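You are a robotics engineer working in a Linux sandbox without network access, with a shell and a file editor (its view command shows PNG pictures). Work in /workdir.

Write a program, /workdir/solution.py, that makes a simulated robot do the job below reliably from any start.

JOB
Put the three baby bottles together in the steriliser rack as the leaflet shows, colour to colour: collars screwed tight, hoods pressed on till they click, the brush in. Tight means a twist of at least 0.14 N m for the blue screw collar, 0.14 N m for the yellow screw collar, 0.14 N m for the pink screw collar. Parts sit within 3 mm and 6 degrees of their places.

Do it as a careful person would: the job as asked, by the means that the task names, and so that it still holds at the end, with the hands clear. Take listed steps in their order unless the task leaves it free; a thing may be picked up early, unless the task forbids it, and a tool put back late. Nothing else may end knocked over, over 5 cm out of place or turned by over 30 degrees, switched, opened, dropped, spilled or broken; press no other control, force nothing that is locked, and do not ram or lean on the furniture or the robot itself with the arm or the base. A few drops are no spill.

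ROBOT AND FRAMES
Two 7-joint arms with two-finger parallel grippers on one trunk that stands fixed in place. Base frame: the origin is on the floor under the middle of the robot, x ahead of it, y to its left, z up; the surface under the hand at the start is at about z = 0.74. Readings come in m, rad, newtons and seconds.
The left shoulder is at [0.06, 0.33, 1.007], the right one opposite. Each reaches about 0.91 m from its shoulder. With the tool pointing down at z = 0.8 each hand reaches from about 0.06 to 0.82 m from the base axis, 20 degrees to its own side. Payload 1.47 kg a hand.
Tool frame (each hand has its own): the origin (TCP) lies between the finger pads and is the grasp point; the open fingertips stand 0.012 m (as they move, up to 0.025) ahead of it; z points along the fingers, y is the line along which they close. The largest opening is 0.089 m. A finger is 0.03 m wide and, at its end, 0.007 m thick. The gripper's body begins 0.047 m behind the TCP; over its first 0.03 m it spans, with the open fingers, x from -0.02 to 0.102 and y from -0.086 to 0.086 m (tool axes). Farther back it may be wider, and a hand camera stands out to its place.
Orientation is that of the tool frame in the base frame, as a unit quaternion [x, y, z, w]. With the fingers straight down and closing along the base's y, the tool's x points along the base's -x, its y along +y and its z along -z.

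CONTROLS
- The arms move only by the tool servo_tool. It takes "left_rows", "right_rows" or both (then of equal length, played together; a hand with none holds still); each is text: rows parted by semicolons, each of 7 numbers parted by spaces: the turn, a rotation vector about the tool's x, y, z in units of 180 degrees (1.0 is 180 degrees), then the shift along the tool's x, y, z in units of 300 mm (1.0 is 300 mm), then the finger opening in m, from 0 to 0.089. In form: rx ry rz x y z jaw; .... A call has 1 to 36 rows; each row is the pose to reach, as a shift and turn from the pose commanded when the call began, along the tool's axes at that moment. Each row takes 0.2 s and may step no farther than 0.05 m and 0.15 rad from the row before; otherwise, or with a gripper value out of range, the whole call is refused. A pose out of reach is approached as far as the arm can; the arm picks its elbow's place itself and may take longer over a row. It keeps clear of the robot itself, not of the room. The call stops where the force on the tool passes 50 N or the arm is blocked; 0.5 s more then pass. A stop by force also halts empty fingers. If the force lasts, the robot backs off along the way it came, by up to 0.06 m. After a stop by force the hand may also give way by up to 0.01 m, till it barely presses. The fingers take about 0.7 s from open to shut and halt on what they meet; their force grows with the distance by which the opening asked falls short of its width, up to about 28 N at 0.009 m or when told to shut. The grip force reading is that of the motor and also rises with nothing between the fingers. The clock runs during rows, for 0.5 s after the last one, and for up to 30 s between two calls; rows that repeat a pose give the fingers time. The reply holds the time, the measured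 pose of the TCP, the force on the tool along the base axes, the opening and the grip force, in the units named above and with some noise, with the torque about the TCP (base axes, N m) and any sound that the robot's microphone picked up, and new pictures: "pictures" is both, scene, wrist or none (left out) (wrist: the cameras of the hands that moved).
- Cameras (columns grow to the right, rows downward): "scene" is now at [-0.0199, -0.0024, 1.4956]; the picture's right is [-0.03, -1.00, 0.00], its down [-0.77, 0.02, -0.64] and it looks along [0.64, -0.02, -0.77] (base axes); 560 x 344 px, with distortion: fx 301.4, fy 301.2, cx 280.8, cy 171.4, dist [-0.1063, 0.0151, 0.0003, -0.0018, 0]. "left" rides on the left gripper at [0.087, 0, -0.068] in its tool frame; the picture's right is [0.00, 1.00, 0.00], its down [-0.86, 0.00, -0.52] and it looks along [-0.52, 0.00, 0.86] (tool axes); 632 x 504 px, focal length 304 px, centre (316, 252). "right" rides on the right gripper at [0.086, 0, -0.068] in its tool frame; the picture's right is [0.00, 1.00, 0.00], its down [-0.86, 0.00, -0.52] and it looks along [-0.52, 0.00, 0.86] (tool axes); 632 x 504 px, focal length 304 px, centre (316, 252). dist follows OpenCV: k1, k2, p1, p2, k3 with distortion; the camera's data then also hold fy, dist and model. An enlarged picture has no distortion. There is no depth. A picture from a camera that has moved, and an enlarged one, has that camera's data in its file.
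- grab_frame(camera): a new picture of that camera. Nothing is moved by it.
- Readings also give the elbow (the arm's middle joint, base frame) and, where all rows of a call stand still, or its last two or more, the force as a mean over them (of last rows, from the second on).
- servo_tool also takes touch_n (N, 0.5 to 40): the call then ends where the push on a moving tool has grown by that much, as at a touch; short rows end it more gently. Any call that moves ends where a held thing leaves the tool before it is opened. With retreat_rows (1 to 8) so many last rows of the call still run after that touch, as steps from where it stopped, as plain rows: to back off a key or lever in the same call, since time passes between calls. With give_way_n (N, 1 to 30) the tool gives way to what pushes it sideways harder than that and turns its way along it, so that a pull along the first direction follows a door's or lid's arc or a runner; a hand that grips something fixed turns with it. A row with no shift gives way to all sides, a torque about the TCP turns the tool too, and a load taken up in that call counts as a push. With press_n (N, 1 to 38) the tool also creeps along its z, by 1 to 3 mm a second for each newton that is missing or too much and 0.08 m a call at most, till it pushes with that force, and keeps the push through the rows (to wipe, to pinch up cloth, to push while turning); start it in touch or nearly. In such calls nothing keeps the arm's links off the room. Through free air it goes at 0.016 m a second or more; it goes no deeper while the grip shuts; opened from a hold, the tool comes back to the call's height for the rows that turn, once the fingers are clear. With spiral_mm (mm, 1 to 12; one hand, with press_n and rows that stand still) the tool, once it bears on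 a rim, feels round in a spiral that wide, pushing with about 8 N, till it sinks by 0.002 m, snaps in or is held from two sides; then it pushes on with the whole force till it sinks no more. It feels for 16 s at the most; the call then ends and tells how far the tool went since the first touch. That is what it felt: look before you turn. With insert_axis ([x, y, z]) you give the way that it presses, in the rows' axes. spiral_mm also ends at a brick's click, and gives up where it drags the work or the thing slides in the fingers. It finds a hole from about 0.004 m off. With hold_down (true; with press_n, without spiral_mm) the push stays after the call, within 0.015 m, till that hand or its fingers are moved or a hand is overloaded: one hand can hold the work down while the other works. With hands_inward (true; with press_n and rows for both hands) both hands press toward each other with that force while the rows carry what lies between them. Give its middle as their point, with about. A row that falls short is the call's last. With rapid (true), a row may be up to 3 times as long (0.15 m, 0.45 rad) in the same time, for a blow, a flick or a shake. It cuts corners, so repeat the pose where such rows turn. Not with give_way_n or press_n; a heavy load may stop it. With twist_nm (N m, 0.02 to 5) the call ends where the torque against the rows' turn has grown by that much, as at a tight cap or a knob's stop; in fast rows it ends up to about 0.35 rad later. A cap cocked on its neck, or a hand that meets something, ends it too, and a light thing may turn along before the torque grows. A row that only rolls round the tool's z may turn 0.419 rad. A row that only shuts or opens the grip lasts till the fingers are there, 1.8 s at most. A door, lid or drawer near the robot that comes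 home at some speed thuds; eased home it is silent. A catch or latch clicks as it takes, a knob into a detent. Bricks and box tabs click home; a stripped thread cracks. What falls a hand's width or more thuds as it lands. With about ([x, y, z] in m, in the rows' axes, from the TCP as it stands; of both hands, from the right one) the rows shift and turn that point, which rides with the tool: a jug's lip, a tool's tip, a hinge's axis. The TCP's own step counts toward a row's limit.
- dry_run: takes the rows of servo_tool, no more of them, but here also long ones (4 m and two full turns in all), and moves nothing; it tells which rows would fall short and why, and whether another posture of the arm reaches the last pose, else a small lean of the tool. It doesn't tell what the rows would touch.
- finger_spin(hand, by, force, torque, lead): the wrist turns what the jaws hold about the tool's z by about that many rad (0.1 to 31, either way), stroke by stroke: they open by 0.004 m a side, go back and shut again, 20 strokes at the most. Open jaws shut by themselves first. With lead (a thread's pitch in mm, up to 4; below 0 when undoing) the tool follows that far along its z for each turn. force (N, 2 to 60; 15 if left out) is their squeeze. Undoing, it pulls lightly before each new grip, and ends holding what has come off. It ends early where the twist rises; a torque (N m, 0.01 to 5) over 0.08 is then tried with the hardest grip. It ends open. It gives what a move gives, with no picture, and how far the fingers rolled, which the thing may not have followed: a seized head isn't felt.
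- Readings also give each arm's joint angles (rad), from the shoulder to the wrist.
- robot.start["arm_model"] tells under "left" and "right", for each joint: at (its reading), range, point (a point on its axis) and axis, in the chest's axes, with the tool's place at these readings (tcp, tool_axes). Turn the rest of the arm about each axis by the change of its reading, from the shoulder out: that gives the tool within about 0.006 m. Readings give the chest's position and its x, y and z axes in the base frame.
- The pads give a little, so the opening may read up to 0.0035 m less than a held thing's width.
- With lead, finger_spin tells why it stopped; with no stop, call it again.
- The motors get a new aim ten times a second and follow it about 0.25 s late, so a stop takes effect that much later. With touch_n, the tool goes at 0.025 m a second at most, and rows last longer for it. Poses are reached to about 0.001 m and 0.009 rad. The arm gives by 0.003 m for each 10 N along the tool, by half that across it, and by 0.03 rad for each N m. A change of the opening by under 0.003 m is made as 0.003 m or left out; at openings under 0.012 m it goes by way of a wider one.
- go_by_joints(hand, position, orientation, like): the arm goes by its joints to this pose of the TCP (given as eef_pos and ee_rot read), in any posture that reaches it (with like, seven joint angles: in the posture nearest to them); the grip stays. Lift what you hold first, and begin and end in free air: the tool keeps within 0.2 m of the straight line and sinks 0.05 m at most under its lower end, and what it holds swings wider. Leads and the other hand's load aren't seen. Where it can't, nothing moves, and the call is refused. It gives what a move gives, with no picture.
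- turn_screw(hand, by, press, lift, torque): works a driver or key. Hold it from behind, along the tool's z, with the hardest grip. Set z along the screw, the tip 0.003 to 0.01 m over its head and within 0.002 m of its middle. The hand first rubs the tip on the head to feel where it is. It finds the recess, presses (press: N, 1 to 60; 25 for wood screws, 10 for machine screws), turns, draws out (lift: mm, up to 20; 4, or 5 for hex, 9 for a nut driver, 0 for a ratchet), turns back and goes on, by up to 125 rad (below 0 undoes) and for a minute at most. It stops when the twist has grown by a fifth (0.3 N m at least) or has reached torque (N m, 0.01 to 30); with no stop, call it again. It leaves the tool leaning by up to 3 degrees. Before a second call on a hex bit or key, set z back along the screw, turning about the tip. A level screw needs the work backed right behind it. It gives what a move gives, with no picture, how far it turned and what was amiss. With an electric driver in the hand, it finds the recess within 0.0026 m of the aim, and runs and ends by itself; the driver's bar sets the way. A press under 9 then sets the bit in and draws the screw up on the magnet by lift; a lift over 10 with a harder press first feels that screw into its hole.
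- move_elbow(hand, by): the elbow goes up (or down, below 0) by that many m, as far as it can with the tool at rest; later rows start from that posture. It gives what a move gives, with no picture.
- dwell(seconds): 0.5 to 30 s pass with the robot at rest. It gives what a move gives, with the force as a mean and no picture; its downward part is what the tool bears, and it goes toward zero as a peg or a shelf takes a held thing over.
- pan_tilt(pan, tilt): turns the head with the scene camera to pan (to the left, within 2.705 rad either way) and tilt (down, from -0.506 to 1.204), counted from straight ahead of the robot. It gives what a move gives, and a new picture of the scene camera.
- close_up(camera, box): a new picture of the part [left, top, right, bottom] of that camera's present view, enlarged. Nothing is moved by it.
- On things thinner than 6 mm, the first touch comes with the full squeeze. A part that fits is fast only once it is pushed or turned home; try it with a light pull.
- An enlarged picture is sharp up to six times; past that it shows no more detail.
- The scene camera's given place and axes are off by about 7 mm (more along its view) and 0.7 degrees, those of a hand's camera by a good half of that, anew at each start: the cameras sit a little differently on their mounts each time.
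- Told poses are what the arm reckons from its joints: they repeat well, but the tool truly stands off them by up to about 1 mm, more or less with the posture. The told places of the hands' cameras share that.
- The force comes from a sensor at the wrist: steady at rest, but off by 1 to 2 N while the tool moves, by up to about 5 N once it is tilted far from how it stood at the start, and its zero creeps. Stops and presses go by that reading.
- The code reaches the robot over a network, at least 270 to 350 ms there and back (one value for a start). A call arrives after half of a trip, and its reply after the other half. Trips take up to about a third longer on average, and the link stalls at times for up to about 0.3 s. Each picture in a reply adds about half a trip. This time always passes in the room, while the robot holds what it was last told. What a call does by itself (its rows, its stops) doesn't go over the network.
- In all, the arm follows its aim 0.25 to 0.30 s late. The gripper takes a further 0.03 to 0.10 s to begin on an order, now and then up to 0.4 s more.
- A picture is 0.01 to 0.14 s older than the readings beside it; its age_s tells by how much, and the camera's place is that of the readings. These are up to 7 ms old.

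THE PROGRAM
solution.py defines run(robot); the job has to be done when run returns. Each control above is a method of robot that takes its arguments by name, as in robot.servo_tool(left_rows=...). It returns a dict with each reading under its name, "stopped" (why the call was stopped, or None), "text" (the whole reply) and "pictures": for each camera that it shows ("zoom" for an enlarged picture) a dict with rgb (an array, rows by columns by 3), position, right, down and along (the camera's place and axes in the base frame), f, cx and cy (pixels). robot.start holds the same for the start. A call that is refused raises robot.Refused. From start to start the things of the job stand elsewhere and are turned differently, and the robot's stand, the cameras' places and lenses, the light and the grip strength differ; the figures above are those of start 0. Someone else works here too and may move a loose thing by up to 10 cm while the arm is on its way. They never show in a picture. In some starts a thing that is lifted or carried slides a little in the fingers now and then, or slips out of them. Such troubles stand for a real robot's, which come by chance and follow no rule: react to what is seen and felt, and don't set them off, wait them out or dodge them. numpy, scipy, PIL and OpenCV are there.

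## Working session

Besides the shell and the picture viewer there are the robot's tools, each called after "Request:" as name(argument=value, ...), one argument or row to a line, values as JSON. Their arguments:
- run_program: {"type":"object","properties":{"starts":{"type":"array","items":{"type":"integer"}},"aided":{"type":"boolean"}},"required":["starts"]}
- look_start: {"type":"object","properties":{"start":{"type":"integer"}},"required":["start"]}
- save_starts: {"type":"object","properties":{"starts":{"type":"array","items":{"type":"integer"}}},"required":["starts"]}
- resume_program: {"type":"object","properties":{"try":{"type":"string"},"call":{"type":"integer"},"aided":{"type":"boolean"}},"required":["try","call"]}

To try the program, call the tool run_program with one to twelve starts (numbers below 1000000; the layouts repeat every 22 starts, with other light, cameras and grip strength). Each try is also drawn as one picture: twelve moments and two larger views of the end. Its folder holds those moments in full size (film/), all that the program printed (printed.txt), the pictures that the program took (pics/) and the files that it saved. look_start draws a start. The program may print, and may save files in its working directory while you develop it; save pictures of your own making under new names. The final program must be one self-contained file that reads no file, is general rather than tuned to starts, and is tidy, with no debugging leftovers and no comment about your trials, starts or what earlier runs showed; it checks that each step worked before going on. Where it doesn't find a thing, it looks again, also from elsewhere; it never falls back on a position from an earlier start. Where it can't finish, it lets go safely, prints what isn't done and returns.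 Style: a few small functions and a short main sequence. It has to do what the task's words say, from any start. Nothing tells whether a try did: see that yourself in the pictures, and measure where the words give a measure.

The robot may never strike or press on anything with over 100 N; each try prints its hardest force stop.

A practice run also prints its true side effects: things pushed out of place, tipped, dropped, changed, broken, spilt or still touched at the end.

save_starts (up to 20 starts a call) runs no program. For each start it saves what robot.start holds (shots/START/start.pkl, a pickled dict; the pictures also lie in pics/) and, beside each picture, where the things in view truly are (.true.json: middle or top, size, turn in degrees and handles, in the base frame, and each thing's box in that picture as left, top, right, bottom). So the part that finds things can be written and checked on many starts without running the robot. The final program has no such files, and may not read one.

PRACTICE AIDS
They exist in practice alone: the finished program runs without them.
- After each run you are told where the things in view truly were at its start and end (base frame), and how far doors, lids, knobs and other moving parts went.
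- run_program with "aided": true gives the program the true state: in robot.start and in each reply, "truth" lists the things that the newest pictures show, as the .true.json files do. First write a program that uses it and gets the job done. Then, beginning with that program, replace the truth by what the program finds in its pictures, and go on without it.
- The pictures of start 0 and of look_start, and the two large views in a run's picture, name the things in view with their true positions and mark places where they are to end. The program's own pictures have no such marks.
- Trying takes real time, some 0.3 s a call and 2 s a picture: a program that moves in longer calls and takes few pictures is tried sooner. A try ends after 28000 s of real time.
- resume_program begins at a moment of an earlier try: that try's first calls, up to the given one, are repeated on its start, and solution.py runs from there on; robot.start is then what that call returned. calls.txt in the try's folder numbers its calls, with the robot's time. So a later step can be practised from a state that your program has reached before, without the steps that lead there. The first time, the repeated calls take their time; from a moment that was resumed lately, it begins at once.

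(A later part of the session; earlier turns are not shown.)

```bash
cd /workdir; ./sm 060 | cut -c1-220; grep -n "force" runs/060_start123/trace.txt | head; (echo "import glob;RUNS=sorted(glob.glob('/workdir/runs/060*'))"; cat dev/screws.py)|src/py
```

```text
--- runs/060_start120 refused 1 offposture 0 OOR 0
#37 TROUBLE there is no way to handle the pink bottle
#60 TROUBLE there is no way to handle the pink bottle
#80 TROUBLE the pink bottle had to be moved first
#125 TROUBLE the part does not sit in its place
Looking again: the part does not sit in its place.
All done.
real 2056 s, sim 1502.5 s
--- runs/060_start121 refused 0 offposture 0 OOR 0
#134 TROUBLE the part does not sit in its place
Looking again: the part does not sit in its place.
All done.
real 1897 s, sim 1326.2 s
--- runs/060_start122 refused 0 offposture 0 OOR 0
#136 TROUBLE the part does not sit in its place
#158 TROUBLE the part does not sit in its place
Looking again: the part does not sit in its place.
All done.
real 1971 s, sim 1452.5 s
--- runs/060_start123 refused 1 offposture 0 OOR 0
#58 TROUBLE the pink bottle had to be moved first
#93 TROUBLE the pink bottle had to be moved first
#221 TROUBLE the teat had to be moved first
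#299 TROUBLE the blue hood had to be moved first
Looking again: the blue hood had to be moved first.
All done.
real 2081 s, sim 1568.7 s
--- runs/060_start124 refused 0 offposture 0 OOR 0
#168 TROUBLE the teat is not where it was
#190 TROUBLE the teat had to be moved first
Looking again: the teat had to be moved first.
All done.
real 1869 s, sim 1402.2 s
--- runs/060_start125 refused 1 offposture 0 OOR 0
#235 TROUBLE the blue hood had to be moved first
Looking again: the blue hood had to be moved first.
All done.
real 1949 s, sim 1400.7 s
--- runs/060_start126 refused 0 offposture 0 OOR 0
#239 TROUBLE the yellow hood had to be moved first
Looking again: the yellow hood had to be moved first.
All done.
real 1838 s, sim 1338.5 s
--- runs/060_start127 refused 0 offposture 0 OOR 0
All done.
real 1801 s, sim 1285.9 s
--- runs/060_start128 refused 1 offposture 0 OOR 0
All done.
real 1684 s, sim 1220.0 s
--- runs/060_start129 refused 3 offposture 0 OOR 0
#195 TROUBLE the yellow collar is not where it was
#454 TROUBLE the blue hood had to be moved first
#495 TROUBLE the blue hood does not go in
#515 TROUBLE stopped in row 4 (left hand): the held thing left the tool; the commanded pose is now the measured one
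Looking again: stopped in row 4 (left hand): the held thing left the tool; the commanded pose is now the measured one.
All done.
real 2126 s, sim 1636.1 s
--- runs/060_start132 refused 2 offposture 0 OOR 0
#30 TROUBLE stopped (left hand): the held thing left the tool; the commanded pose is now the measured one
#135 TROUBLE the part does not sit in its place
#163 TROUBLE there is no way to handle the vent
#181 TROUBLE there is no way to handle the vent
#201 TROUBLE there is no way to handle the vent
Looking again: there is no way to handle the vent.
All done.
real 2120 s, sim 1574.3 s
--- runs/060_start133 refused 0 offposture 0 OOR 0
#163 TROUBLE the part does not sit in its place
Looking again: the part does not sit in its place.
All done.
real 1816 s, sim 1337.7 s
56:#20 t=86.4 real=222 servo {'right_rows': 18, 'touch_n': 6} p=[0.6027, -0.0472, 0.8628] F=[-0.6, -0.6, 0.3] M=[0.13, -0.03, 0.02] w=0.0216 g=27.9 q=[0.41, 0.42, 0.07, 1.88, 0.0, 0.57, -0.11] stopped in row 18 (right hand): the force on the tool changed by as much as was asked; the commanded pose now lies on the row's line, as far along as the tool got
91:#36 t=132.8 real=274 servo {'left_rows': 25, 'touch_n': 6} p=[0.5415, 0.0051, 0.839] F=[-0.7, 0.6, 0.2] M=[-0.05, -0.04, -0.01] w=0.0544 g=28.0 q=[0.54, 0.38, 0.05, 2.03, -0.0, 0.47, -0.05] stopped in row 25 (left hand): the force on the tool changed by as much as was asked; the commanded pose now lies on the row's line, as far along as the tool got
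113:#48 t=165.9 real=315 servo {'right_rows': 3} p=[0.6599, -0.346, 0.8706] F=[0.7, 0.0, -0.6] M=[-0.01, 0.08, 0.03] w=0.0548 g=27.8 q=[-0.13, 0.63, 0.04, 1.42, 0.21, 1.22, -2.29] stops so far: 1, the hardest at 50 N | stopped in row 3 (right hand): the force on the tool passed its limit at 50 N (the readings are from after the stop); the commanded pose is now the measured one
124:#56 t=178.4 real=330 servo {'right_rows': 2, 'touch_n': 6} p=[0.3981, -0.2662, 0.8311] F=[0.2, 0.5, -0.8] M=[-0.06, 0.03, 0.02] w=0.054 g=27.3 q=[0.06, -0.09, 0.0, 2.57, 0.35, 0.81, -2.29] stops so far: 1, the hardest at 50 N | stopped in row 1 (right hand): the force on the tool changed by as much as was asked; the commanded pose now lies on the row's line, as far along as the tool got
191:#78 t=255.2 real=456 servo {'right_rows': 25, 'touch_n': 6} p=[0.5434, 0.0978, 0.8389] F=[-0.7, 0.4, 0.6] M=[-0.12, 0.0, 0.0] w=0.0544 g=27.7 q=[0.72, 0.73, -0.0, 1.36, 0.0, 1.05, 0.1] stops so far: 1, the hardest at 50 N | stopped in row 25 (right hand): the force on the tool changed by as much as was asked; the commanded pose now lies on the row's line, as far along as the tool got
214:#91 t=291.7 real=493 servo {'right_rows': 2, 'touch_n': 6} p=[0.3964, -0.3478, 0.7809] F=[0.7, 0.0, 0.5] M=[-0.06, 0.1, 0.06] w=0.0548 g=28.4 q=[-0.29, 0.2, 0.03, 2.4, 0.43, 0.97, 0.48] stops so far: 1, the hardest at 50 N | stopped in row 2 (right hand): the force on the tool changed by as much as was asked; the commanded pose now lies on the row's line, as far along as the tool got
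283:#114 t=364.5 real=562 servo {'left_rows': 25, 'touch_n': 6} p=[0.5379, -0.0948, 0.8389] F=[-0.1, 0.2, 0.9] M=[0.05, 0.0, 0.0] w=0.0544 g=27.5 q=[0.89, 0.67, -0.02, 1.55, -0.65, 0.95, -1.34] stops so far: 1, the hardest at 50 N | stopped in row 25 (left hand): the force on the tool changed by as much as was asked; the commanded pose now lies on the row's line, as far along as the tool got
320:#129 t=420.2 real=646 servo {'left_rows': 2, 'touch_n': 6} p=[0.5346, -0.0044, 0.893] F=[-0.7, 0.1, 1.5] M=[-0.01, -0.03, -0.06] w=0.0384 g=28.1 q=[0.78, 0.71, 0.31, 1.64, -1.34, 1.64, -0.75] stops so far: 1, the hardest at 50 N | stopped in row 2 (left hand): the force on the tool changed by as much as was asked; the commanded pose now lies on the row's line, as far along as the tool got
332:#138 t=442.0 real=664 servo {'right_rows': 7, 'touch_n': 6} p=[0.5445, 0.0035, 0.9067] F=[0.3, 1.2, 0.9] M=[-0.19, 0.03, 0.0] w=0.0172 g=28.0 q=[0.62, 0.44, -0.02, 1.62, 0.01, 1.07, 0.29] stops so far: 1, the hardest at 50 N | stopped in row 7 (right hand): the force on the tool changed by as much as was asked; the commanded pose now lies on the row's line, as far along as the tool got
368:#153 t=491.0 real=719 servo {'left_rows': 2, 'touch_n': 6} p=[0.5266, -0.0984, 0.8924] F=[-1.0, 0.3, 1.1] M=[0.01, -0.05, -0.07] w=0.0384 g=27.3 q=[1.12, 0.69, -0.03, 1.68, -1.43, 1.31, 2.34] stops so far: 1, the hardest at 50 N | stopped in row 2 (left hand): the force on the tool changed by as much as was asked; the commanded pose now lies on the row's line, as far along as the tool got
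060_start120 10 y 710 M0.24 F0.7 7:61 | p 714 M0.63 F0.5 7:61 | b 704 M0.24 F0.6 7:58
060_start121 11 y 703 M0.24 F0.8 7:65 | p 710 M0.47 F0.8 7:59 | b 702 M0.24 F0.6 7:56
060_start122 12 y 709 M0.26 F0.5 7:63 | p 713 M0.40 F0.5 7:60 | b 715 M0.28 F0.6 7:71
060_start123 13 y -89 M-0.02 F0.8  | p 712 M0.69 F0.8 7:60 | b 701 M0.25 F0.9 7:52 | y 692 M0.22 F0.6 7:47
060_start124 14 y 707 M0.24 F0.5 7:58 | p 705 M0.21 F0.6 7:60 | b 708 M0.23 F0.5 7:59
060_start125 15 y -52 M-0.03 F1.2  | p 699 M0.24 F0.5 7:51 | b 697 M0.24 F0.4 7:52 | y 713 M0.25 F0.7 7:63
060_start126 16 y -31 M0.00 F0.7  | p 707 M0.27 F0.8 7:59 | b 706 M0.26 F0.4 7:55 | y 710 M0.44 F0.6 7:61
060_start127 17 y 723 M0.57 F0.7 7:74 | p 700 M0.25 F0.7 7:57 | b 705 M0.25 F1.0 7:56
060_start128 18 y 712 M0.24 F0.5 7:64 | p 710 M0.25 F0.6 7:60 | b 704 M0.24 F0.5 7:59
060_start129 19 y 705 M0.29 F0.6 7:56 | p 702 M0.25 F0.5 7:51 | b 699 M0.26 F0.9 7:53
060_start132 0 y 700 M0.25 F0.6 7:49 | p 707 M0.63 F0.7 7:55 | b 702 M0.25 F0.7 7:59
060_start133 1 y 699 M0.23 F0.7 7:53 | p 705 M0.25 F0.9 7:58 | b 715 M0.24 F0.5 7:70
[-88.5042 -74.6085 -60.7128 -33.4977 700.4051 705.179  710.0532 723.4443]
```

```bash
cd /workdir; ./t3 060_start123 36 60 260; sed -n 105,114p runs/060_start123/trace.txt | cut -c1-420
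```

```text
#36 {l25,T6} p=[0.5415,0.0051,0.839] F=[-0.7,0.6,0.2] w=0.0544 stopped in row 25: TOUCH
#37 {l1} p=[0.5416,0.0051,0.839] F=[-0.2,0.3,-0.5] w=0.0648 
#38 {pic,l7} p=[0.5254,0.0178,0.9567] F=[0.4,0.5,-0.9] w=0.0648 
 fit33 yellow bottle n=1 was=0.00 score=0.00 d=[0. 0. 0.] rot=0.0 err=[-0.4 0.9 0. ] tilt 0.0/0
 fit34 yellow bottle n=1 was=0.00 score=0.00 d=[0. 0. 0.] rot=0.0 err=[-0.4 0.9 0. ] tilt 0.0/0
 == bottle pink #38
#39 go_by {left} p=[0.3002,0.4142,1.0603] F=[0.5,0.0,-0.1] w=0.0648 
#40 go_by {right} p=[0.7935,-0.3022,0.9166] F=[-0.1,-0.1,0.5] w=0.0324 
#41 {pic,r2} p=[0.8052,-0.302,0.8923] F=[-0.3,-0.5,0.0] w=0.0652 
 fit35 pink bottle n=1 was=0.40 score=0.92 d=[-0. -0.4 5.1] rot=2.6 err=[ 0.2 -1.8 3.5] tilt 91.3/90
#42 {pic,r3,T6} p=[0.8172,-0.3018,0.8257] F=[-0.1,0.3,0.4] w=0.0652 
 fit36 pink bottle n=2 was=0.79 score=0.85 d=[ 0.4 -0.1 0.9] rot=1.6 err=[ 0.5 -1.9 4.4] tilt 89.7/90
#43 {r2,T6} p=[0.8268,-0.3021,0.7778] F=[-0.3,-0.2,0.5] w=0.0652 
#44 {r1} p=[0.827,-0.3021,0.7773] F=[-0.1,-0.3,0.7] w=0.0544 
#45 {pic,r4} p=[0.8272,-0.3021,0.8276] F=[-0.1,-0.2,-0.5] w=0.0544 
 fit37 held pink bottle n=1 was=0.39 score=0.80 d=[-0.4 -0.1 2.1] rot=0.7 err=[-0.5 -2.1 2.2] tilt 90.4/90
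 way right cost=0.8 w=0.055 slant=106 tilt=16 p=[ 0.6546 -0.345 0.7867]
#46 {r3} p=[0.7719,-0.3044,0.9489] F=[-0.3,0.0,-1.9] w=0.0544 
#47 go_by {right} p=[0.6364,-0.3433,0.9524] F=[0.4,0.5,-0.3] w=0.0544 
#48 {r3} p=[0.6599,-0.346,0.8706] F=[0.7,0.0,-0.6] w=0.0548 stops so far: 1,the hardest at 50 N | stopped in row 3: the force on the tool passed its limit at 50 N (the readings are from after the stop); the commanded pose is now the measured one
 way right cost=0.6 w=0.055 slant=106 tilt=16 p=[ 0.6546 -0.345 0.7867]
#49 {r1} p=[0.6603,-0.3481,0.8586] F=[-2.5,-1.3,26.3] w=0.0544 stops so far: 1,the hardest at 50 N
 way right cost=1.3 w=0.055 slant=106 tilt=17 p=[ 0.3954 -0.3445 0.7747]
#50 {r2} p=[0.6367,-0.3445,0.9284] F=[0.5,0.6,-0.2] w=0.0544 stops so far: 1,the hardest at 50 N
#51 go_by {right} p=[0.3948,-0.3444,0.9495] F=[0.6,0.5,-0.5] w=0.0544 stops so far: 1,the hardest at 50 N
#52 {r3} p=[0.3995,-0.3463,0.8366] F=[-2.0,-1.0,27.6] w=0.0544 stops so far: 1,the hardest at 50 N
 way right cost=0.9 w=0.055 slant=106 tilt=16 p=[ 0.3946 -0.265 0.7747]
#53 {r3} p=[0.3956,-0.3453,0.9375] F=[0.5,1.0,0.0] w=0.0544 stops so far: 1,the hardest at 50 N
#54 go_by {right} p=[0.3953,-0.2645,0.9501] F=[1.0,0.2,-0.7] w=0.0544 stops so far: 1,the hardest at 50 N
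#55 {r3} p=[0.3973,-0.2647,0.8324] F=[-2.1,0.1,14.9] w=0.054 stops so far: 1,the hardest at 50 N
#56 {r2,T6} p=[0.3981,-0.2662,0.8311] F=[0.2,0.5,-0.8] w=0.054 stops so far: 1,the hardest at 50 N | stopped in row 1: TOUCH
#57 {r1} p=[0.3989,-0.266,0.8314] F=[0.2,0.7,-0.5] w=0.0652 stops so far: 1,the hardest at 50 N
#58 {pic,r7} p=[0.4082,-0.285,0.9488] F=[0.2,0.5,-0.5] w=0.0652 stops so far: 1,the hardest at 50 N
 TROUBLE the pink bottle had to be moved first
#59 go_by {right} p=[0.2995,-0.4062,1.0606] F=[0.0,0.8,0.5] w=0.0652 stops so far: 1,the hardest at 50 N
#45 t=158.7 real=306 servo {'pictures': 'wrist', 'right_rows': 4} p=[0.8272, -0.3021, 0.8276] F=[-0.1, -0.2, -0.5] M=[0.03, -0.01, 0.01] w=0.0544 g=27.7 q=[0.04, 1.07, 0.0, 0.88, -0.02, 0.92, 0.05] 
      fit37 held pink bottle n=1 was=0.39 score=0.80 d=[-0.4 -0.1  2.1] rot=0.7 err=[-0.5 -2.1  2.2] tilt 90.4/90
      fit38 held pink bottle n=1 was=0.39 score=0.80 d=[-0.4 -0.1  2.1] rot=0.7 err=[-0.5 -2.1  2.2] tilt 90.4/90
      fit39 held pink bottle n=1 was=0.09 score=0.80 d=[ 2.1 -0.1  8.6] rot=10.7 err=[-0.5 -2.1  2.2] tilt 90.4/90
      fit40 held pink bottle n=1 was=0.03 score=0.80 d=[-1.6 -0.1 -4.8] rot=12.0 err=[-0.5 -2.1  2.3] tilt 90.4/90
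      way right cost=0.8 w=0.055 slant=106 tilt=16 p=[ 0.6546 -0.345   0.7867] q=[-0.23  0.75  0.17  1.49  0.13  1.07 -2.27]
#46 t=160.6 real=308 servo {'right_rows': 3} p=[0.7719, -0.3044, 0.9489] F=[-0.3, 0.0, -1.9] M=[-0.02, -0.09, 0.0] w=0.0544 g=28.0 q=[0.04, 0.68, 0.01, 1.21, -0.02, 0.99, 0.04] 
#47 t=164.3 real=312 go_by {'hand': 'right'} p=[0.6364, -0.3433, 0.9524] F=[0.4, 0.5, -0.3] M=[-0.08, 0.05, 0.03] w=0.0544 g=27.7 q=[-0.13, 0.5, 0.03, 1.39, 0.22, 1.4, -2.26] 
#48 t=165.9 real=315 servo {'right_rows': 3} p=[0.6599, -0.346, 0.8706] F=[0.7, 0.0, -0.6] M=[-0.01, 0.08, 0.03] w=0.0548 g=27.8 q=[-0.13, 0.63, 0.04, 1.42, 0.21, 1.22, -2.29] stops so far: 1, the hardest at 50 N | stopped in row 3 (right hand): the force on the tool passed its limit at 50 N (the readings are from after the stop); the commanded pose is now the measured one
      way right cost=0.6 w=0.055 slant=106 tilt=16 p=[ 0.6546 -0.345   0.7867] q=[-0.23  0.75  0.17  1.49  0.13  1.07 -2.27]
```

View /workdir/runs/060_start123/film.png

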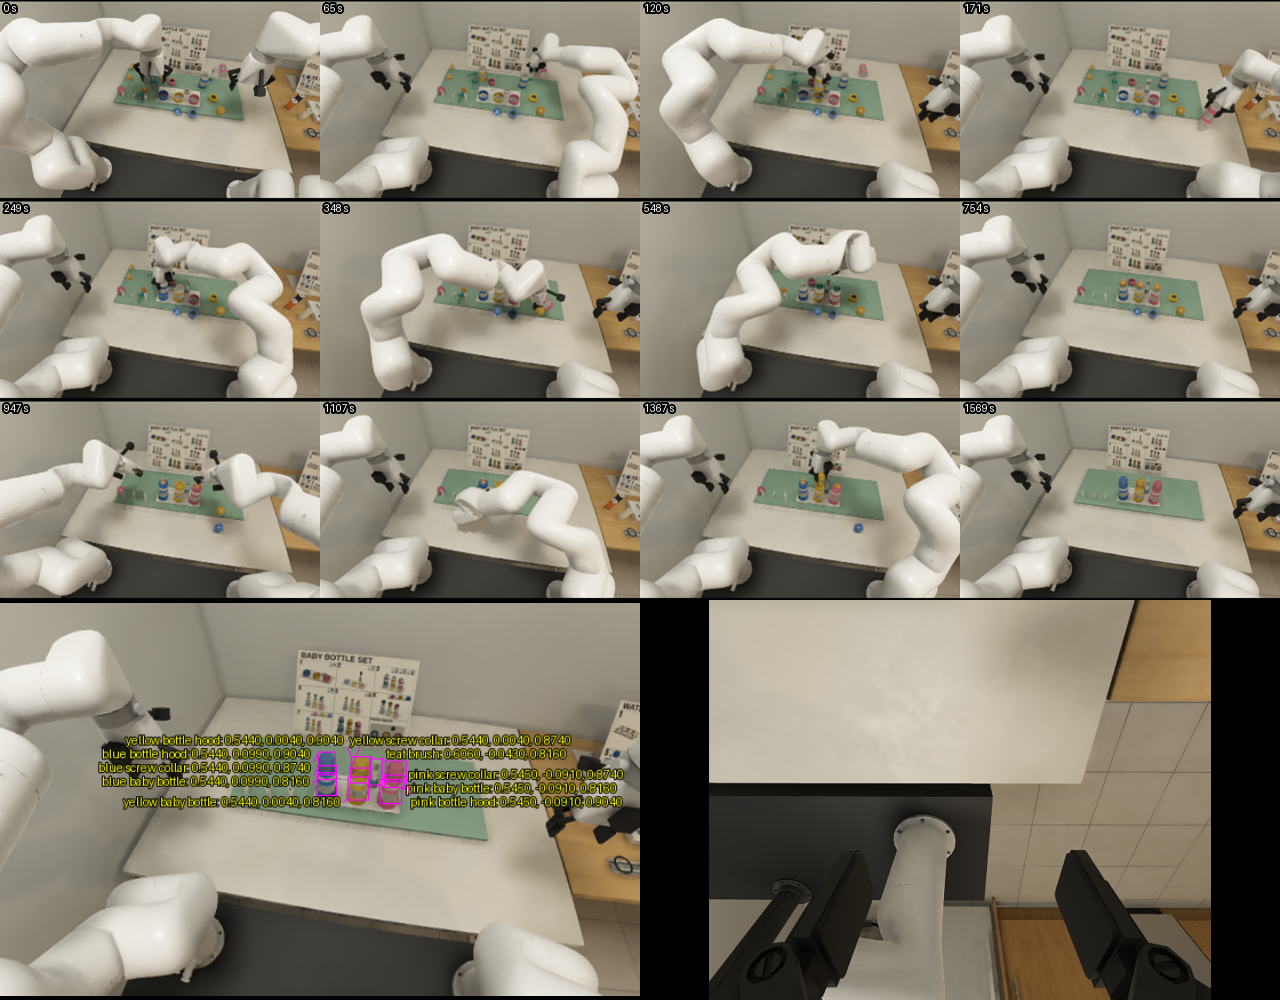

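```bash
cd /workdir; ls runs/060_start123/film runs/060_start123/pics | head -60; ./t3 060_start123 58 96 200; sed -n 1,200p src/spy.py
```

```text
runs/060_start123/film:
00_0s.png
01_65s.png
02_120s.png
03_171s.png
04_249s.png
05_348s.png
06_548s.png
07_754s.png
08_947s.png
09_1107s.png
10_1367s.png
11_1569s.png

runs/060_start123/pics:
000_left.json
000_left.png
000_right.json
000_right.png
000_scene.json
000_scene.png
001_left.json
001_left.png
001_right.json
001_right.png
002_left.json
002_left.png
002_right.json
002_right.png
004_left.json
004_left.png
004_right.json
004_right.png
005_left.json
005_left.png
005_right.json
005_right.png
007_left.json
007_left.png
007_right.json
007_right.png
008_left.json
008_left.png
008_right.json
008_right.png
013_right.json
013_right.png
016_right.json
016_right.png
020_right.json
020_right.png
024_right.json
024_right.png
025_right.json
025_right.png
031_right.json
031_right.png
035_left.json
035_left.png
038_left.json
#58 {pic,r7} p=[0.4082,-0.285,0.9488] F=[0.2,0.5,-0.5] w=0.0652 stops so far: 1,the hardest at 50 N
 TROUBLE the pink bottle had to be moved first
#59 go_by {right} p=[0.2995,-0.4062,1.0606] F=[0.0,0.8,0.5] w=0.0652 stops so far: 1,the hardest at 50 N
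 fit41 yellow bottle n=4 was=0.70 score=0.82 d=[ 0.7 -0.5 1. ] rot=0.1 err=[1. 0.4 1. ] tilt 0.1/0
 fit42 yellow bottle n=4 was=0.70 score=0.79 d=[ 0.5 -1.4 2.5] rot=0.1 err=[ 0.8 -0.5 2.5] tilt 0.1/0
 survey #65 rack [0.5432 0.0039 0.76 ] 14 loose; 2 done
 == bottle blue #65
 way right cost=0.2 w=0.055 slant=0 tilt=0 p=[ 0.6822 -0.145 0.8303]
#66 go_by {left} p=[0.3001,0.4134,1.0602] F=[0.2,0.3,-0.2] w=0.0888 stops so far: 1,the hardest at 50 N
#67 go_by {right} p=[0.6829,-0.1458,0.9504] F=[0.4,0.8,0.1] w=0.0888 stops so far: 1,the hardest at 50 N
#68 {pic,r2} p=[0.6827,-0.1455,0.9505] F=[0.4,0.9,0.1] w=0.0648 stops so far: 1,the hardest at 50 N
 fit43 blue bottle n=1 was=0.36 score=0.81 d=[-1.2 -0.6 0. ] rot=0.0 err=[ 0.1 -0.6 -0.4] tilt 0.0/0
#69 {pic,r3,T6} p=[0.6812,-0.1456,0.8754] F=[0.4,0.4,0.5] w=0.0648 stops so far: 1,the hardest at 50 N
 fit44 blue bottle n=2 was=0.81 score=0.80 d=[ 0. -0.3 0.1] rot=0.0 err=[ 0.1 -0.9 -0.4] tilt 0.0/0
#70 {r2,T6} p=[0.6813,-0.1455,0.8311] F=[0.5,0.6,-0.1] w=0.0648 stops so far: 1,the hardest at 50 N
#71 {r1} p=[0.6812,-0.1455,0.8308] F=[0.3,0.6,0.0] w=0.0544 stops so far: 1,the hardest at 50 N
#72 {pic,r4} p=[0.6812,-0.1456,0.8814] F=[-0.1,0.6,-0.3] w=0.0544 stops so far: 1,the hardest at 50 N
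 fit45 held blue bottle n=1 was=0.62 score=0.90 d=[0.3 0.3 1.5] rot=0.2 err=[ 0.7 -1.6 1.1] tilt 0.2/0
 way right cost=0.0 w=0.055 slant=0 tilt=0 p=[0.5423 0.0987 0.8373]
#73 {r3} p=[0.635,-0.1602,0.9791] F=[0.4,1.0,-1.0] w=0.0544 stops so far: 1,the hardest at 50 N
#74 go_by {right} p=[0.5292,0.0867,0.98] F=[0.7,0.7,-0.4] w=0.0544 stops so far: 1,the hardest at 50 N
#75 {pic,r2} p=[0.5427,0.0985,0.9502] F=[0.4,0.9,0.0] w=0.0544 stops so far: 1,the hardest at 50 N
 fit49 held blue bottle n=1 was=0.85 score=0.86 d=[0. 0.1 0.2] rot=0.1 err=[ 1.2 -1.3 2.1] tilt 0.0/0
 fit53 yellow bottle n=1 was=0.49 score=0.79 d=[ 0.7 -0.8 1.4] rot=0.0 err=[0.9 0.1 1.4] tilt 0.0/0
#76 {pic,r3,T6} p=[0.5434,0.0979,0.8755] F=[0.5,0.6,-0.3] w=0.0544 stops so far: 1,the hardest at 50 N
 fit54 held blue bottle n=1 was=0.82 score=0.82 d=[0.1 0.1 0.2] rot=0.1 err=[ 1. -0.8 1.5] tilt 0.1/0
 fit58 yellow bottle n=2 was=0.67 score=0.81 d=[-0.1 0.1 1.5] rot=0.0 err=[0.8 0.1 1.5] tilt 0.0/0
#77 {r1,T6} p=[0.5434,0.0979,0.8756] F=[0.5,0.7,-0.2] w=0.0544 stops so far: 1,the hardest at 50 N
#78 {r25,T6} p=[0.5434,0.0978,0.8389] F=[-0.7,0.4,0.6] w=0.0544 stops so far: 1,the hardest at 50 N | stopped in row 25: TOUCH
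#79 {r1} p=[0.5441,0.0983,0.8388] F=[0.5,0.7,0.4] w=0.0652 stops so far: 1,the hardest at 50 N
#80 {pic,r7} p=[0.5431,0.0979,0.959] F=[0.5,1.0,0.2] w=0.0652 stops so far: 1,the hardest at 50 N
 fit59 blue bottle n=1 was=0.71 score=0.70 d=[-0.2 0.5 0.5] rot=0.2 err=[ 0.8 -0.3 0.5] tilt 0.2/0
 fit60 blue bottle n=1 was=0.71 score=0.67 d=[-0.5 1. 1.4] rot=1.2 err=[0.6 0.2 1.4] tilt 1.2/0
 == bottle pink #80
#81 {r4} p=[0.472,0.0383,1.0878] F=[0.6,0.7,0.1] w=0.0652 stops so far: 1,the hardest at 50 N
#82 go_by {right} p=[0.1911,-0.457,1.0885] F=[0.3,-0.4,-0.6] w=0.0652 stops so far: 1,the hardest at 50 N
#83 {pic,r6} p=[0.1913,-0.4568,0.8896] F=[0.4,0.0,-0.3] w=0.0652 stops so far: 1,the hardest at 50 N
 fit61 pink bottle n=1 was=0.08 score=0.85 d=[-2.2 -8.4 0.8] rot=11.1 err=[ 1.3 -5.3 3.6] tilt 90.5/90
#84 {pic,r3,T6} p=[0.175,-0.4557,0.8144] F=[0.2,-0.3,-0.8] w=0.0652 stops so far: 1,the hardest at 50 N
 fit62 pink bottle n=2 was=0.57 score=0.82 d=[-0.8 3.3 -2.3] rot=0.6 err=[ 0.4 -2. 1.3] tilt 90.0/90
#85 {r2,T6} p=[0.1747,-0.4387,0.7761] F=[0.2,-0.6,-0.7] w=0.0652 stops so far: 1,the hardest at 50 N
#86 {r1} p=[0.1745,-0.4387,0.7762] F=[0.1,-0.7,-0.8] w=0.0548 stops so far: 1,the hardest at 50 N
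#87 {pic,r4} p=[0.1746,-0.4386,0.8258] F=[0.7,-0.6,-1.5] w=0.0548 stops so far: 1,the hardest at 50 N
 fit63 held pink bottle n=1 was=0.00 score=0.00 d=[0. 0. 0.] rot=0.0 err=[ -0.3 -10.2 4.3] tilt 89.9/90
 way right cost=0.5 w=0.055 slant=120 tilt=30 p=[ 0.3962 -0.3475 0.7762]
#88 {r2} p=[0.1749,-0.4384,0.9009] F=[0.8,-0.5,-1.3] w=0.0548 stops so far: 1,the hardest at 50 N
#89 go_by {right} p=[0.3958,-0.3483,0.9007] F=[0.9,0.6,-0.9] w=0.0548 stops so far: 1,the hardest at 50 N
#90 {r2} p=[0.396,-0.3484,0.8264] F=[0.8,0.3,-0.9] w=0.0548 stops so far: 1,the hardest at 50 N
#91 {r2,T6} p=[0.3964,-0.3478,0.7809] F=[0.7,0.0,0.5] w=0.0548 stops so far: 1,the hardest at 50 N | stopped in row 2: TOUCH
#92 {r1} p=[0.3964,-0.3478,0.7809] F=[0.8,0.4,-0.3] w=0.0648 stops so far: 1,the hardest at 50 N
#93 {pic,r7} p=[0.4158,-0.3825,0.8903] F=[0.7,0.7,-0.6] w=0.0648 stops so far: 1,the hardest at 50 N
 TROUBLE the pink bottle had to be moved first
#94 go_by {right} p=[0.3001,-0.4061,1.0595] F=[0.9,0.4,-0.1] w=0.0648 stops so far: 1,the hardest at 50 N


# ================= development only
import glob, os, pickle, time, traceback
np.set_printoptions(precision=4, suppress=True, linewidth=200)
class Spy:
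    def __init__(s, robot):
        s.r, s.n, s.start, s.Refused, s.last, s.truth = robot, 0, robot.start, robot.Refused, robot.start, {}
        s.log = open('trace.txt', 'w'); s.t0 = time.time()
    def __getattr__(s, name):
        def f(**k):
            try: r = getattr(s.r, name)(**k)
            except s.Refused as e:
                s.log.write(f"    REFUSED {name} { {a: np.round(b, 3).tolist() for a, b in k.items() if a in ('position', 'orientation', 'like')} } {str(e)[:400]}\n"); raise
            s.n += 1; s.last = r
            extra = ' | '.join(l for l in r['text'].split('\n') if 'joints allow' not in l and not l.startswith(('left_', 'right_', 'clock', 'chest', 'head', 'truth')))
            hs = [h for h in ('left', 'right') if h + '_rows' in k or k.get('hand') == h]
            a = {x: (v.count(';') + 1 if x.endswith('rows') else v) for x, v in k.items() if x not in ('position', 'orientation', 'like') and v != 'none'}
            if 'like' in k and np.abs(np.subtract(k['like'], r[k['hand'] + '_joint angles'])).max() > .5: extra += f" OFFPOSTURE like={np.round(k['like'], 2).tolist()}"
            s.log.write(f"#{s.n} t={r['clock']} real={time.time()-s.t0:.0f} {name[:5]} {a} " + ' '.join(f"p={r[h+'_eef_pos']} F={r[h+'_ft_force']} M={r[h+'_moment']} w={r[h+'_grip_width']} g={r[h+'_finger_force']} q={np.round(r[h+'_joint angles'],2).tolist()}" for h in hs) + f" {extra[:260]}\n"); s.log.flush()
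            return r
        return f
SPY = None; RESUME = None; FITS = 0; STOP = globals().get('STOP')
def say(*a):
    SPY.log.write('    ' + ' '.join(map(str, a)) + '\n'); SPY.log.flush()
_View = View.__init__
def _view(self, picture, tcp, width, mount, gains):
    _View(self, picture, tcp, width, mount, gains)
    os.makedirs('v', exist_ok=True); self.file = os.path.abspath(f"v/{SPY.n:04d}_{int(abs(tcp[1])*1e4)}.pkl")
    self.truth = SPY.last.get('truth')
    pickle.dump(({**picture, 'rgb': cv2.imencode('.png', picture['rgb'])[1]}, tcp, width, mount, gains, self.truth), open(self.file, 'wb'))
View.__init__ = _view
KINDS = {'bottle': 'bottle', 'collar': 'collar', 'hood': 'hood', 'tube': 'vent', 'teat': 'teat', 'brush': 'brush'}
def versus(part, truth):
    T = [t for t in truth or [] if KINDS.get(t['name'].split()[-1]) == part.kind]
    if not T: return ''
    t = min(T, key=lambda t: norm(part.middle - t['centre']))
    return f"err={np.round((part.middle - t['centre'])*1000,1)} tilt {np.degrees(lean(part.pose)):.1f}/{t.get('tilt')}"
_track = track
def track(parts, views, doubt, about=None):
    global FITS
    score, motion = _track(parts, views, doubt, about); FITS += 1; p = parts[len(parts) // 2]; q = p.at(motion @ p.pose)
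    pickle.dump(([tuple(x) for x in parts], [(v.file, v.screens, [tuple(t) for t in v.things]) for v in views], doubt, about, motion, score), open(f'v/fit{FITS:03d}.pkl', 'wb'))
    SPY.log.write(f"      fit{FITS} {'held ' if about is not None else ''}{p.name} n={len(views)} was={agreement(parts, views):.2f} score={score:.2f} d={np.round((q.middle-p.middle)*1000,1)} rot={np.degrees(norm(np.cross(p.pose[:3,2],q.pose[:3,2]))):.1f} {versus(q, views[-1].truth) if views else ''}\n")
    return score, motion
_Rig = Rig.__init__
def _rig(self, robot):
    if RESUME is None: return _Rig(self, robot)
    class R: start = RESUME['start']
    _Rig(self, R); self.robot, self.state = robot, robot.start
    for h, d in zip(self.hands, RESUME['hands']): h.__dict__.update(d)
Rig.__init__ = _rig
_survey = survey; _perform = perform; _run = run; _withdraw = withdraw
def survey(scene, rig, attempt, *a):
    global RESUME
    if attempt > globals().get('MOST', 99) and len(scene.done) < len(JOBS): raise SystemExit
    if RESUME is not None and not RESUME.get('used'):
        RESUME['used'] = True; scene.board, scene.rack, scene.leaflet, scene.done, L = RESUME['scene']; scene.loose = [Part(*p) for p in L]
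        for hand in rig.hands: hand.rest[1, 3] = np.clip(scene.board[1, 3] + .41 * hand.side, -.52, .52)
        return
    _survey(scene, rig, attempt, *a)
    say(f'survey #{SPY.n} rack', scene.rack[:3, 3], len(scene.loose), 'loose;', len(scene.done), 'done')
    for p in scene.loose: SPY.log.write(f'      {p.name} {p.middle} tilt {np.degrees(lean(p.pose)):.0f}\n')
def perform(scene, rig, kind, slot):
    pickle.dump(dict(start=RESUME['start'] if RESUME else SPY.start, n=SPY.n, clock=rig.state['clock'], pos=rig.state['left_eef_pos'] + rig.state['right_eef_pos'],
                     scene=(scene.board, scene.rack, scene.leaflet, set(scene.done), [tuple(p) for p in scene.loose]),
                     hands=[dict(aim=h.aim, jaw=h.jaw, span=h.span, engaged=h.engaged) for h in rig.hands]), open(f'ck_{SPY.n:04d}.pkl', 'wb'))
    if STOP and kind == STOP: raise SystemExit
    say(f"== {kind} {slot} #{SPY.n} t={rig.state['clock']} real={time.time()-SPY.t0:.0f}")
    try: _perform(scene, rig, kind, slot)
    except Trouble as t:
        SPY.log.write(f'    TROUBLE {t}\n' + ''.join(traceback.format_tb(t.__traceback__)[-3:])); raise
_feasible = feasible
def feasible(way, part):
    w = _feasible(way, part)
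    SPY.log.write(f'      way {w.hand.name} cost={w.cost:.1f} w={w.grasp.width:.3f} slant={180-np.degrees(lean(w.grasp.pose)):.0f} tilt={180-np.degrees(lean(w.tool)):.0f} p={w.tool[:3,3]} q={np.round(w.joints,2)}\n')
    return w
def run(robot):
    global SPY, RESUME
    SPY = Spy(robot)
    if robot.start['clock'] > 1:
        s = robot.start
        for f in sorted(glob.glob('/workdir/runs/*/ck_*.pkl'), key=os.path.getmtime)[::-1]:
            c = pickle.load(open(f, 'rb'))
            if abs(c['clock'] - s['clock']) < .5 and np.abs(np.subtract(c['pos'], s['left_eef_pos'] + s['right_eef_pos'])).max() < .002: RESUME = c; break
        SPY.n = RESUME['n']; print('resumed', f)
        s['pictures'] = {**RESUME['start']['pictures'], **(s.get('pictures') or {})}
    try: _run(SPY)
    except SystemExit: pass
    print(f'real {time.time()-SPY.t0:.0f} s, sim {SPY.last["clock"]} s')
```

```bash
cd /workdir; ls runs/060_start123/pics | sed -n 60,100p | tr '\n' ' '; ls runs/060_start123/v | grep -v fit | sed -n 1,50p | tr '\n' ' '; cat > /tmp/a.py <<'E'
import pickle,cv2,numpy as np,glob
R='/workdir/runs/060_start123/'
ims=[cv2.resize(cv2.imread(R+'film/03_171s.png'),(632,504))]
for n in (42,45,58):
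    f=sorted(glob.glob(R+f'v/{n:04d}_*.pkl'))[0]; d=pickle.load(open(f,'rb'))
    ims.append(cv2.imdecode(d[0]['rgb'],1)[...,::-1])
    print(n,[(t['name'],t['centre'],t.get('tilt')) for t in d[5] if 'pink baby' in t['name']])
cv2.imwrite('/workdir/v.png',np.vstack([np.hstack(ims[:2]),np.hstack(ims[2:])]))
E
python3 /tmp/a.py
```

```text
063_right.png 078_right.json 078_right.png 081_left.json 081_left.png 081_right.json 081_right.png 082_left.json 082_left.png 082_right.json 082_right.png 084_left.json 084_left.png 084_right.json 084_right.png 085_left.json 085_left.png 085_right.json 085_right.png 086_left.json 086_left.png 086_right.json 086_right.png 087_left.json 087_left.png 087_right.json 087_right.png 092_right.json 092_right.png 093_right.json 093_right.png 097_right.json 097_right.png 100_right.json 100_right.png 101_right.json 101_right.png 106_right.json 106_right.png 110_right.json 110_right.png 0000_1293.pkl 0000_2448.pkl 0001_1400.pkl 0001_2405.pkl 0002_4497.pkl 0002_605.pkl 0003_1797.pkl 0003_3410.pkl 0004_3605.pkl 0004_792.pkl 0005_2402.pkl 0005_3603.pkl 0006_1196.pkl 0006_2398.pkl 0009_1275.pkl 0011_2087.pkl 0014_2057.pkl 0017_509.pkl 0018_463.pkl 0022_588.pkl 0025_2175.pkl 0027_1335.pkl 0030_1301.pkl 0033_99.pkl 0034_55.pkl 0038_178.pkl 0041_3020.pkl 0042_3018.pkl 0045_3021.pkl 0060_1001.pkl 0060_2801.pkl 0061_199.pkl 0061_4902.pkl 0062_2195.pkl 0062_3003.pkl 0063_1208.pkl 0063_3202.pkl 0064_2003.pkl 0064_3993.pkl 0065_2798.pkl 0065_800.pkl 0068_1455.pkl 0069_1456.pkl 0072_1456.pkl 0075_985.pkl 0076_979.pkl 0080_979.pkl 0083_4568.pkl 0084_4557.pkl 0087_4386.pkl 42 [('pink baby bottle', [0.861, -0.3, 0.768], 90)]
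45 [('pink baby bottle', [0.861, -0.3, 0.818], 90)]Traceback (most recent call last):
  File "/tmp/a.py", line 5, in <module>
    f=sorted(glob.glob(R+f'v/{n:04d}_*.pkl'))[0]; d=pickle.load(open(f,'rb'))
      ~~~~~~~~~~~~~~~~~~~~~~~~~~~~~~~~~~~~~~~^^^
IndexError: list index out of range
```

View /workdir/v.png

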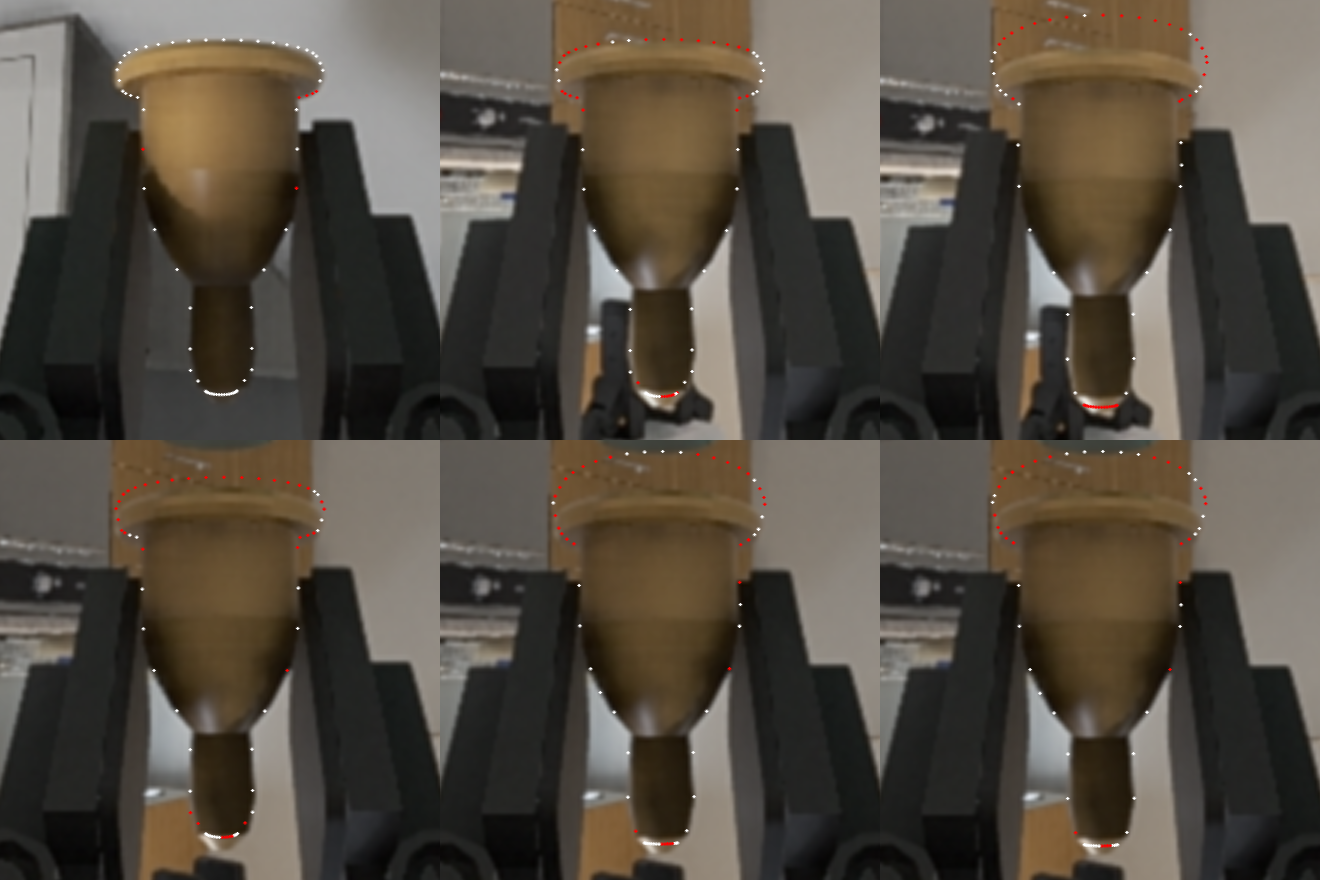

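```bash
cd /workdir; ls runs/060_start123/pics | grep png | sed -n 22,34p | tr '\n' ' '; cat > /tmp/a.py <<'E'
import pickle,cv2,numpy as np,glob
R='/workdir/runs/060_start123/'
ims=[cv2.resize(cv2.imread(R+'film/03_171s.png'),(820,504))[:,188:]]
for n in (42,45):
    f=sorted(glob.glob(R+f'v/{n:04d}_*.pkl'))[0]; d=pickle.load(open(f,'rb'))
    ims.append(cv2.imdecode(d[0]['rgb'],1)[...,::-1])
ims.append(cv2.imread(R+'pics/078_right.png'))
cv2.imwrite('/workdir/v.png',np.vstack([np.hstack(ims[:2]),np.hstack(ims[2:])]))
E
python3 /tmp/a.py; sed -n 113,126p runs/060_start123/trace.txt | cut -c1-200
```

```text
035_left.png 038_left.png 042_left.png 046_left.png 048_left.png 054_left.png 058_right.png 059_right.png 063_right.png 078_right.png 081_left.png 081_right.png 082_left.png #48 t=165.9 real=315 servo {'right_rows': 3} p=[0.6599, -0.346, 0.8706] F=[0.7, 0.0, -0.6] M=[-0.01, 0.08, 0.03] w=0.0548 g=27.8 q=[-0.13, 0.63, 0.04, 1.42, 0.21, 1.22, -2.29] stops so far: 1, the har
      way right cost=0.6 w=0.055 slant=106 tilt=16 p=[ 0.6546 -0.345   0.7867] q=[-0.23  0.75  0.17  1.49  0.13  1.07 -2.27]
#49 t=167.2 real=317 servo {'right_rows': 1} p=[0.6603, -0.3481, 0.8586] F=[-2.5, -1.3, 26.3] M=[-0.39, 0.25, 0.02] w=0.0544 g=28.1 q=[-0.14, 0.66, 0.04, 1.42, 0.21, 1.21, -2.29] stops so far: 1, the 
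      way right cost=1.3 w=0.055 slant=106 tilt=17 p=[ 0.3954 -0.3445  0.7747] q=[-0.2   0.13  0.08  2.5   0.2   0.79 -2.36]
#50 t=168.8 real=319 servo {'right_rows': 2} p=[0.6367, -0.3445, 0.9284] F=[0.5, 0.6, -0.2] M=[-0.1, 0.05, 0.03] w=0.0544 g=27.9 q=[-0.16, 0.52, 0.06, 1.43, 0.21, 1.35, -2.26] stops so far: 1, the har
#51 t=170.9 real=322 go_by {'hand': 'right'} p=[0.3948, -0.3444, 0.9495] F=[0.6, 0.5, -0.5] M=[-0.06, 0.1, 0.05] w=0.0544 g=27.8 q=[-0.18, -0.22, 0.03, 2.3, 0.16, 1.33, -2.28] stops so far: 1, the har
#52 t=172.4 real=323 servo {'right_rows': 3} p=[0.3995, -0.3463, 0.8366] F=[-2.0, -1.0, 27.6] M=[-0.41, 0.6, 0.1] w=0.0544 g=27.8 q=[-0.16, -0.02, 0.03, 2.45, 0.17, 0.98, -2.32] stops so far: 1, the h
      way right cost=0.9 w=0.055 slant=106 tilt=16 p=[ 0.3946 -0.265   0.7747] q=[ 0.03  0.06  0.06  2.61  0.43  0.63 -2.38]
#53 t=174.2 real=326 servo {'right_rows': 3} p=[0.3956, -0.3453, 0.9375] F=[0.5, 1.0, 0.0] M=[-0.16, 0.06, 0.06] w=0.0544 g=27.9 q=[-0.16, -0.21, 0.02, 2.32, 0.15, 1.29, -2.28] stops so far: 1, the ha
#54 t=175.5 real=327 go_by {'hand': 'right'} p=[0.3953, -0.2645, 0.9501] F=[1.0, 0.2, -0.7] M=[-0.03, 0.14, 0.04] w=0.0544 g=27.9 q=[0.03, -0.32, 0.01, 2.41, 0.26, 1.19, -2.17] stops so far: 1, the ha
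#55 t=177.0 real=329 servo {'right_rows': 3} p=[0.3973, -0.2647, 0.8324] F=[-2.1, 0.1, 14.9] M=[-0.01, 0.21, 0.02] w=0.054 g=27.6 q=[0.06, -0.1, 0.0, 2.57, 0.35, 0.81, -2.29] stops so far: 1, the hard
#56 t=178.4 real=330 servo {'right_rows': 2, 'touch_n': 6} p=[0.3981, -0.2662, 0.8311] F=[0.2, 0.5, -0.8] M=[-0.06, 0.03, 0.02] w=0.054 g=27.3 q=[0.06, -0.09, 0.0, 2.57, 0.35, 0.81, -2.29] stops so fa
#57 t=179.7 real=331 servo {'right_rows': 1} p=[0.3989, -0.266, 0.8314] F=[0.2, 0.7, -0.5] M=[-0.09, 0.03, 0.02] w=0.0652 g=0.1 q=[0.06, -0.09, 0.0, 2.57, 0.35, 0.81, -2.29] stops so far: 1, the harde
#58 t=182.0 real=333 servo {'pictures': 'wrist', 'right_rows': 7} p=[0.4082, -0.285, 0.9488] F=[0.2, 0.5, -0.5] M=[-0.06, 0.03, 0.01] w=0.0652 g=0.1 q=[0.02, -0.28, -0.04, 2.38, 0.25, 1.19, -2.22] sto
```

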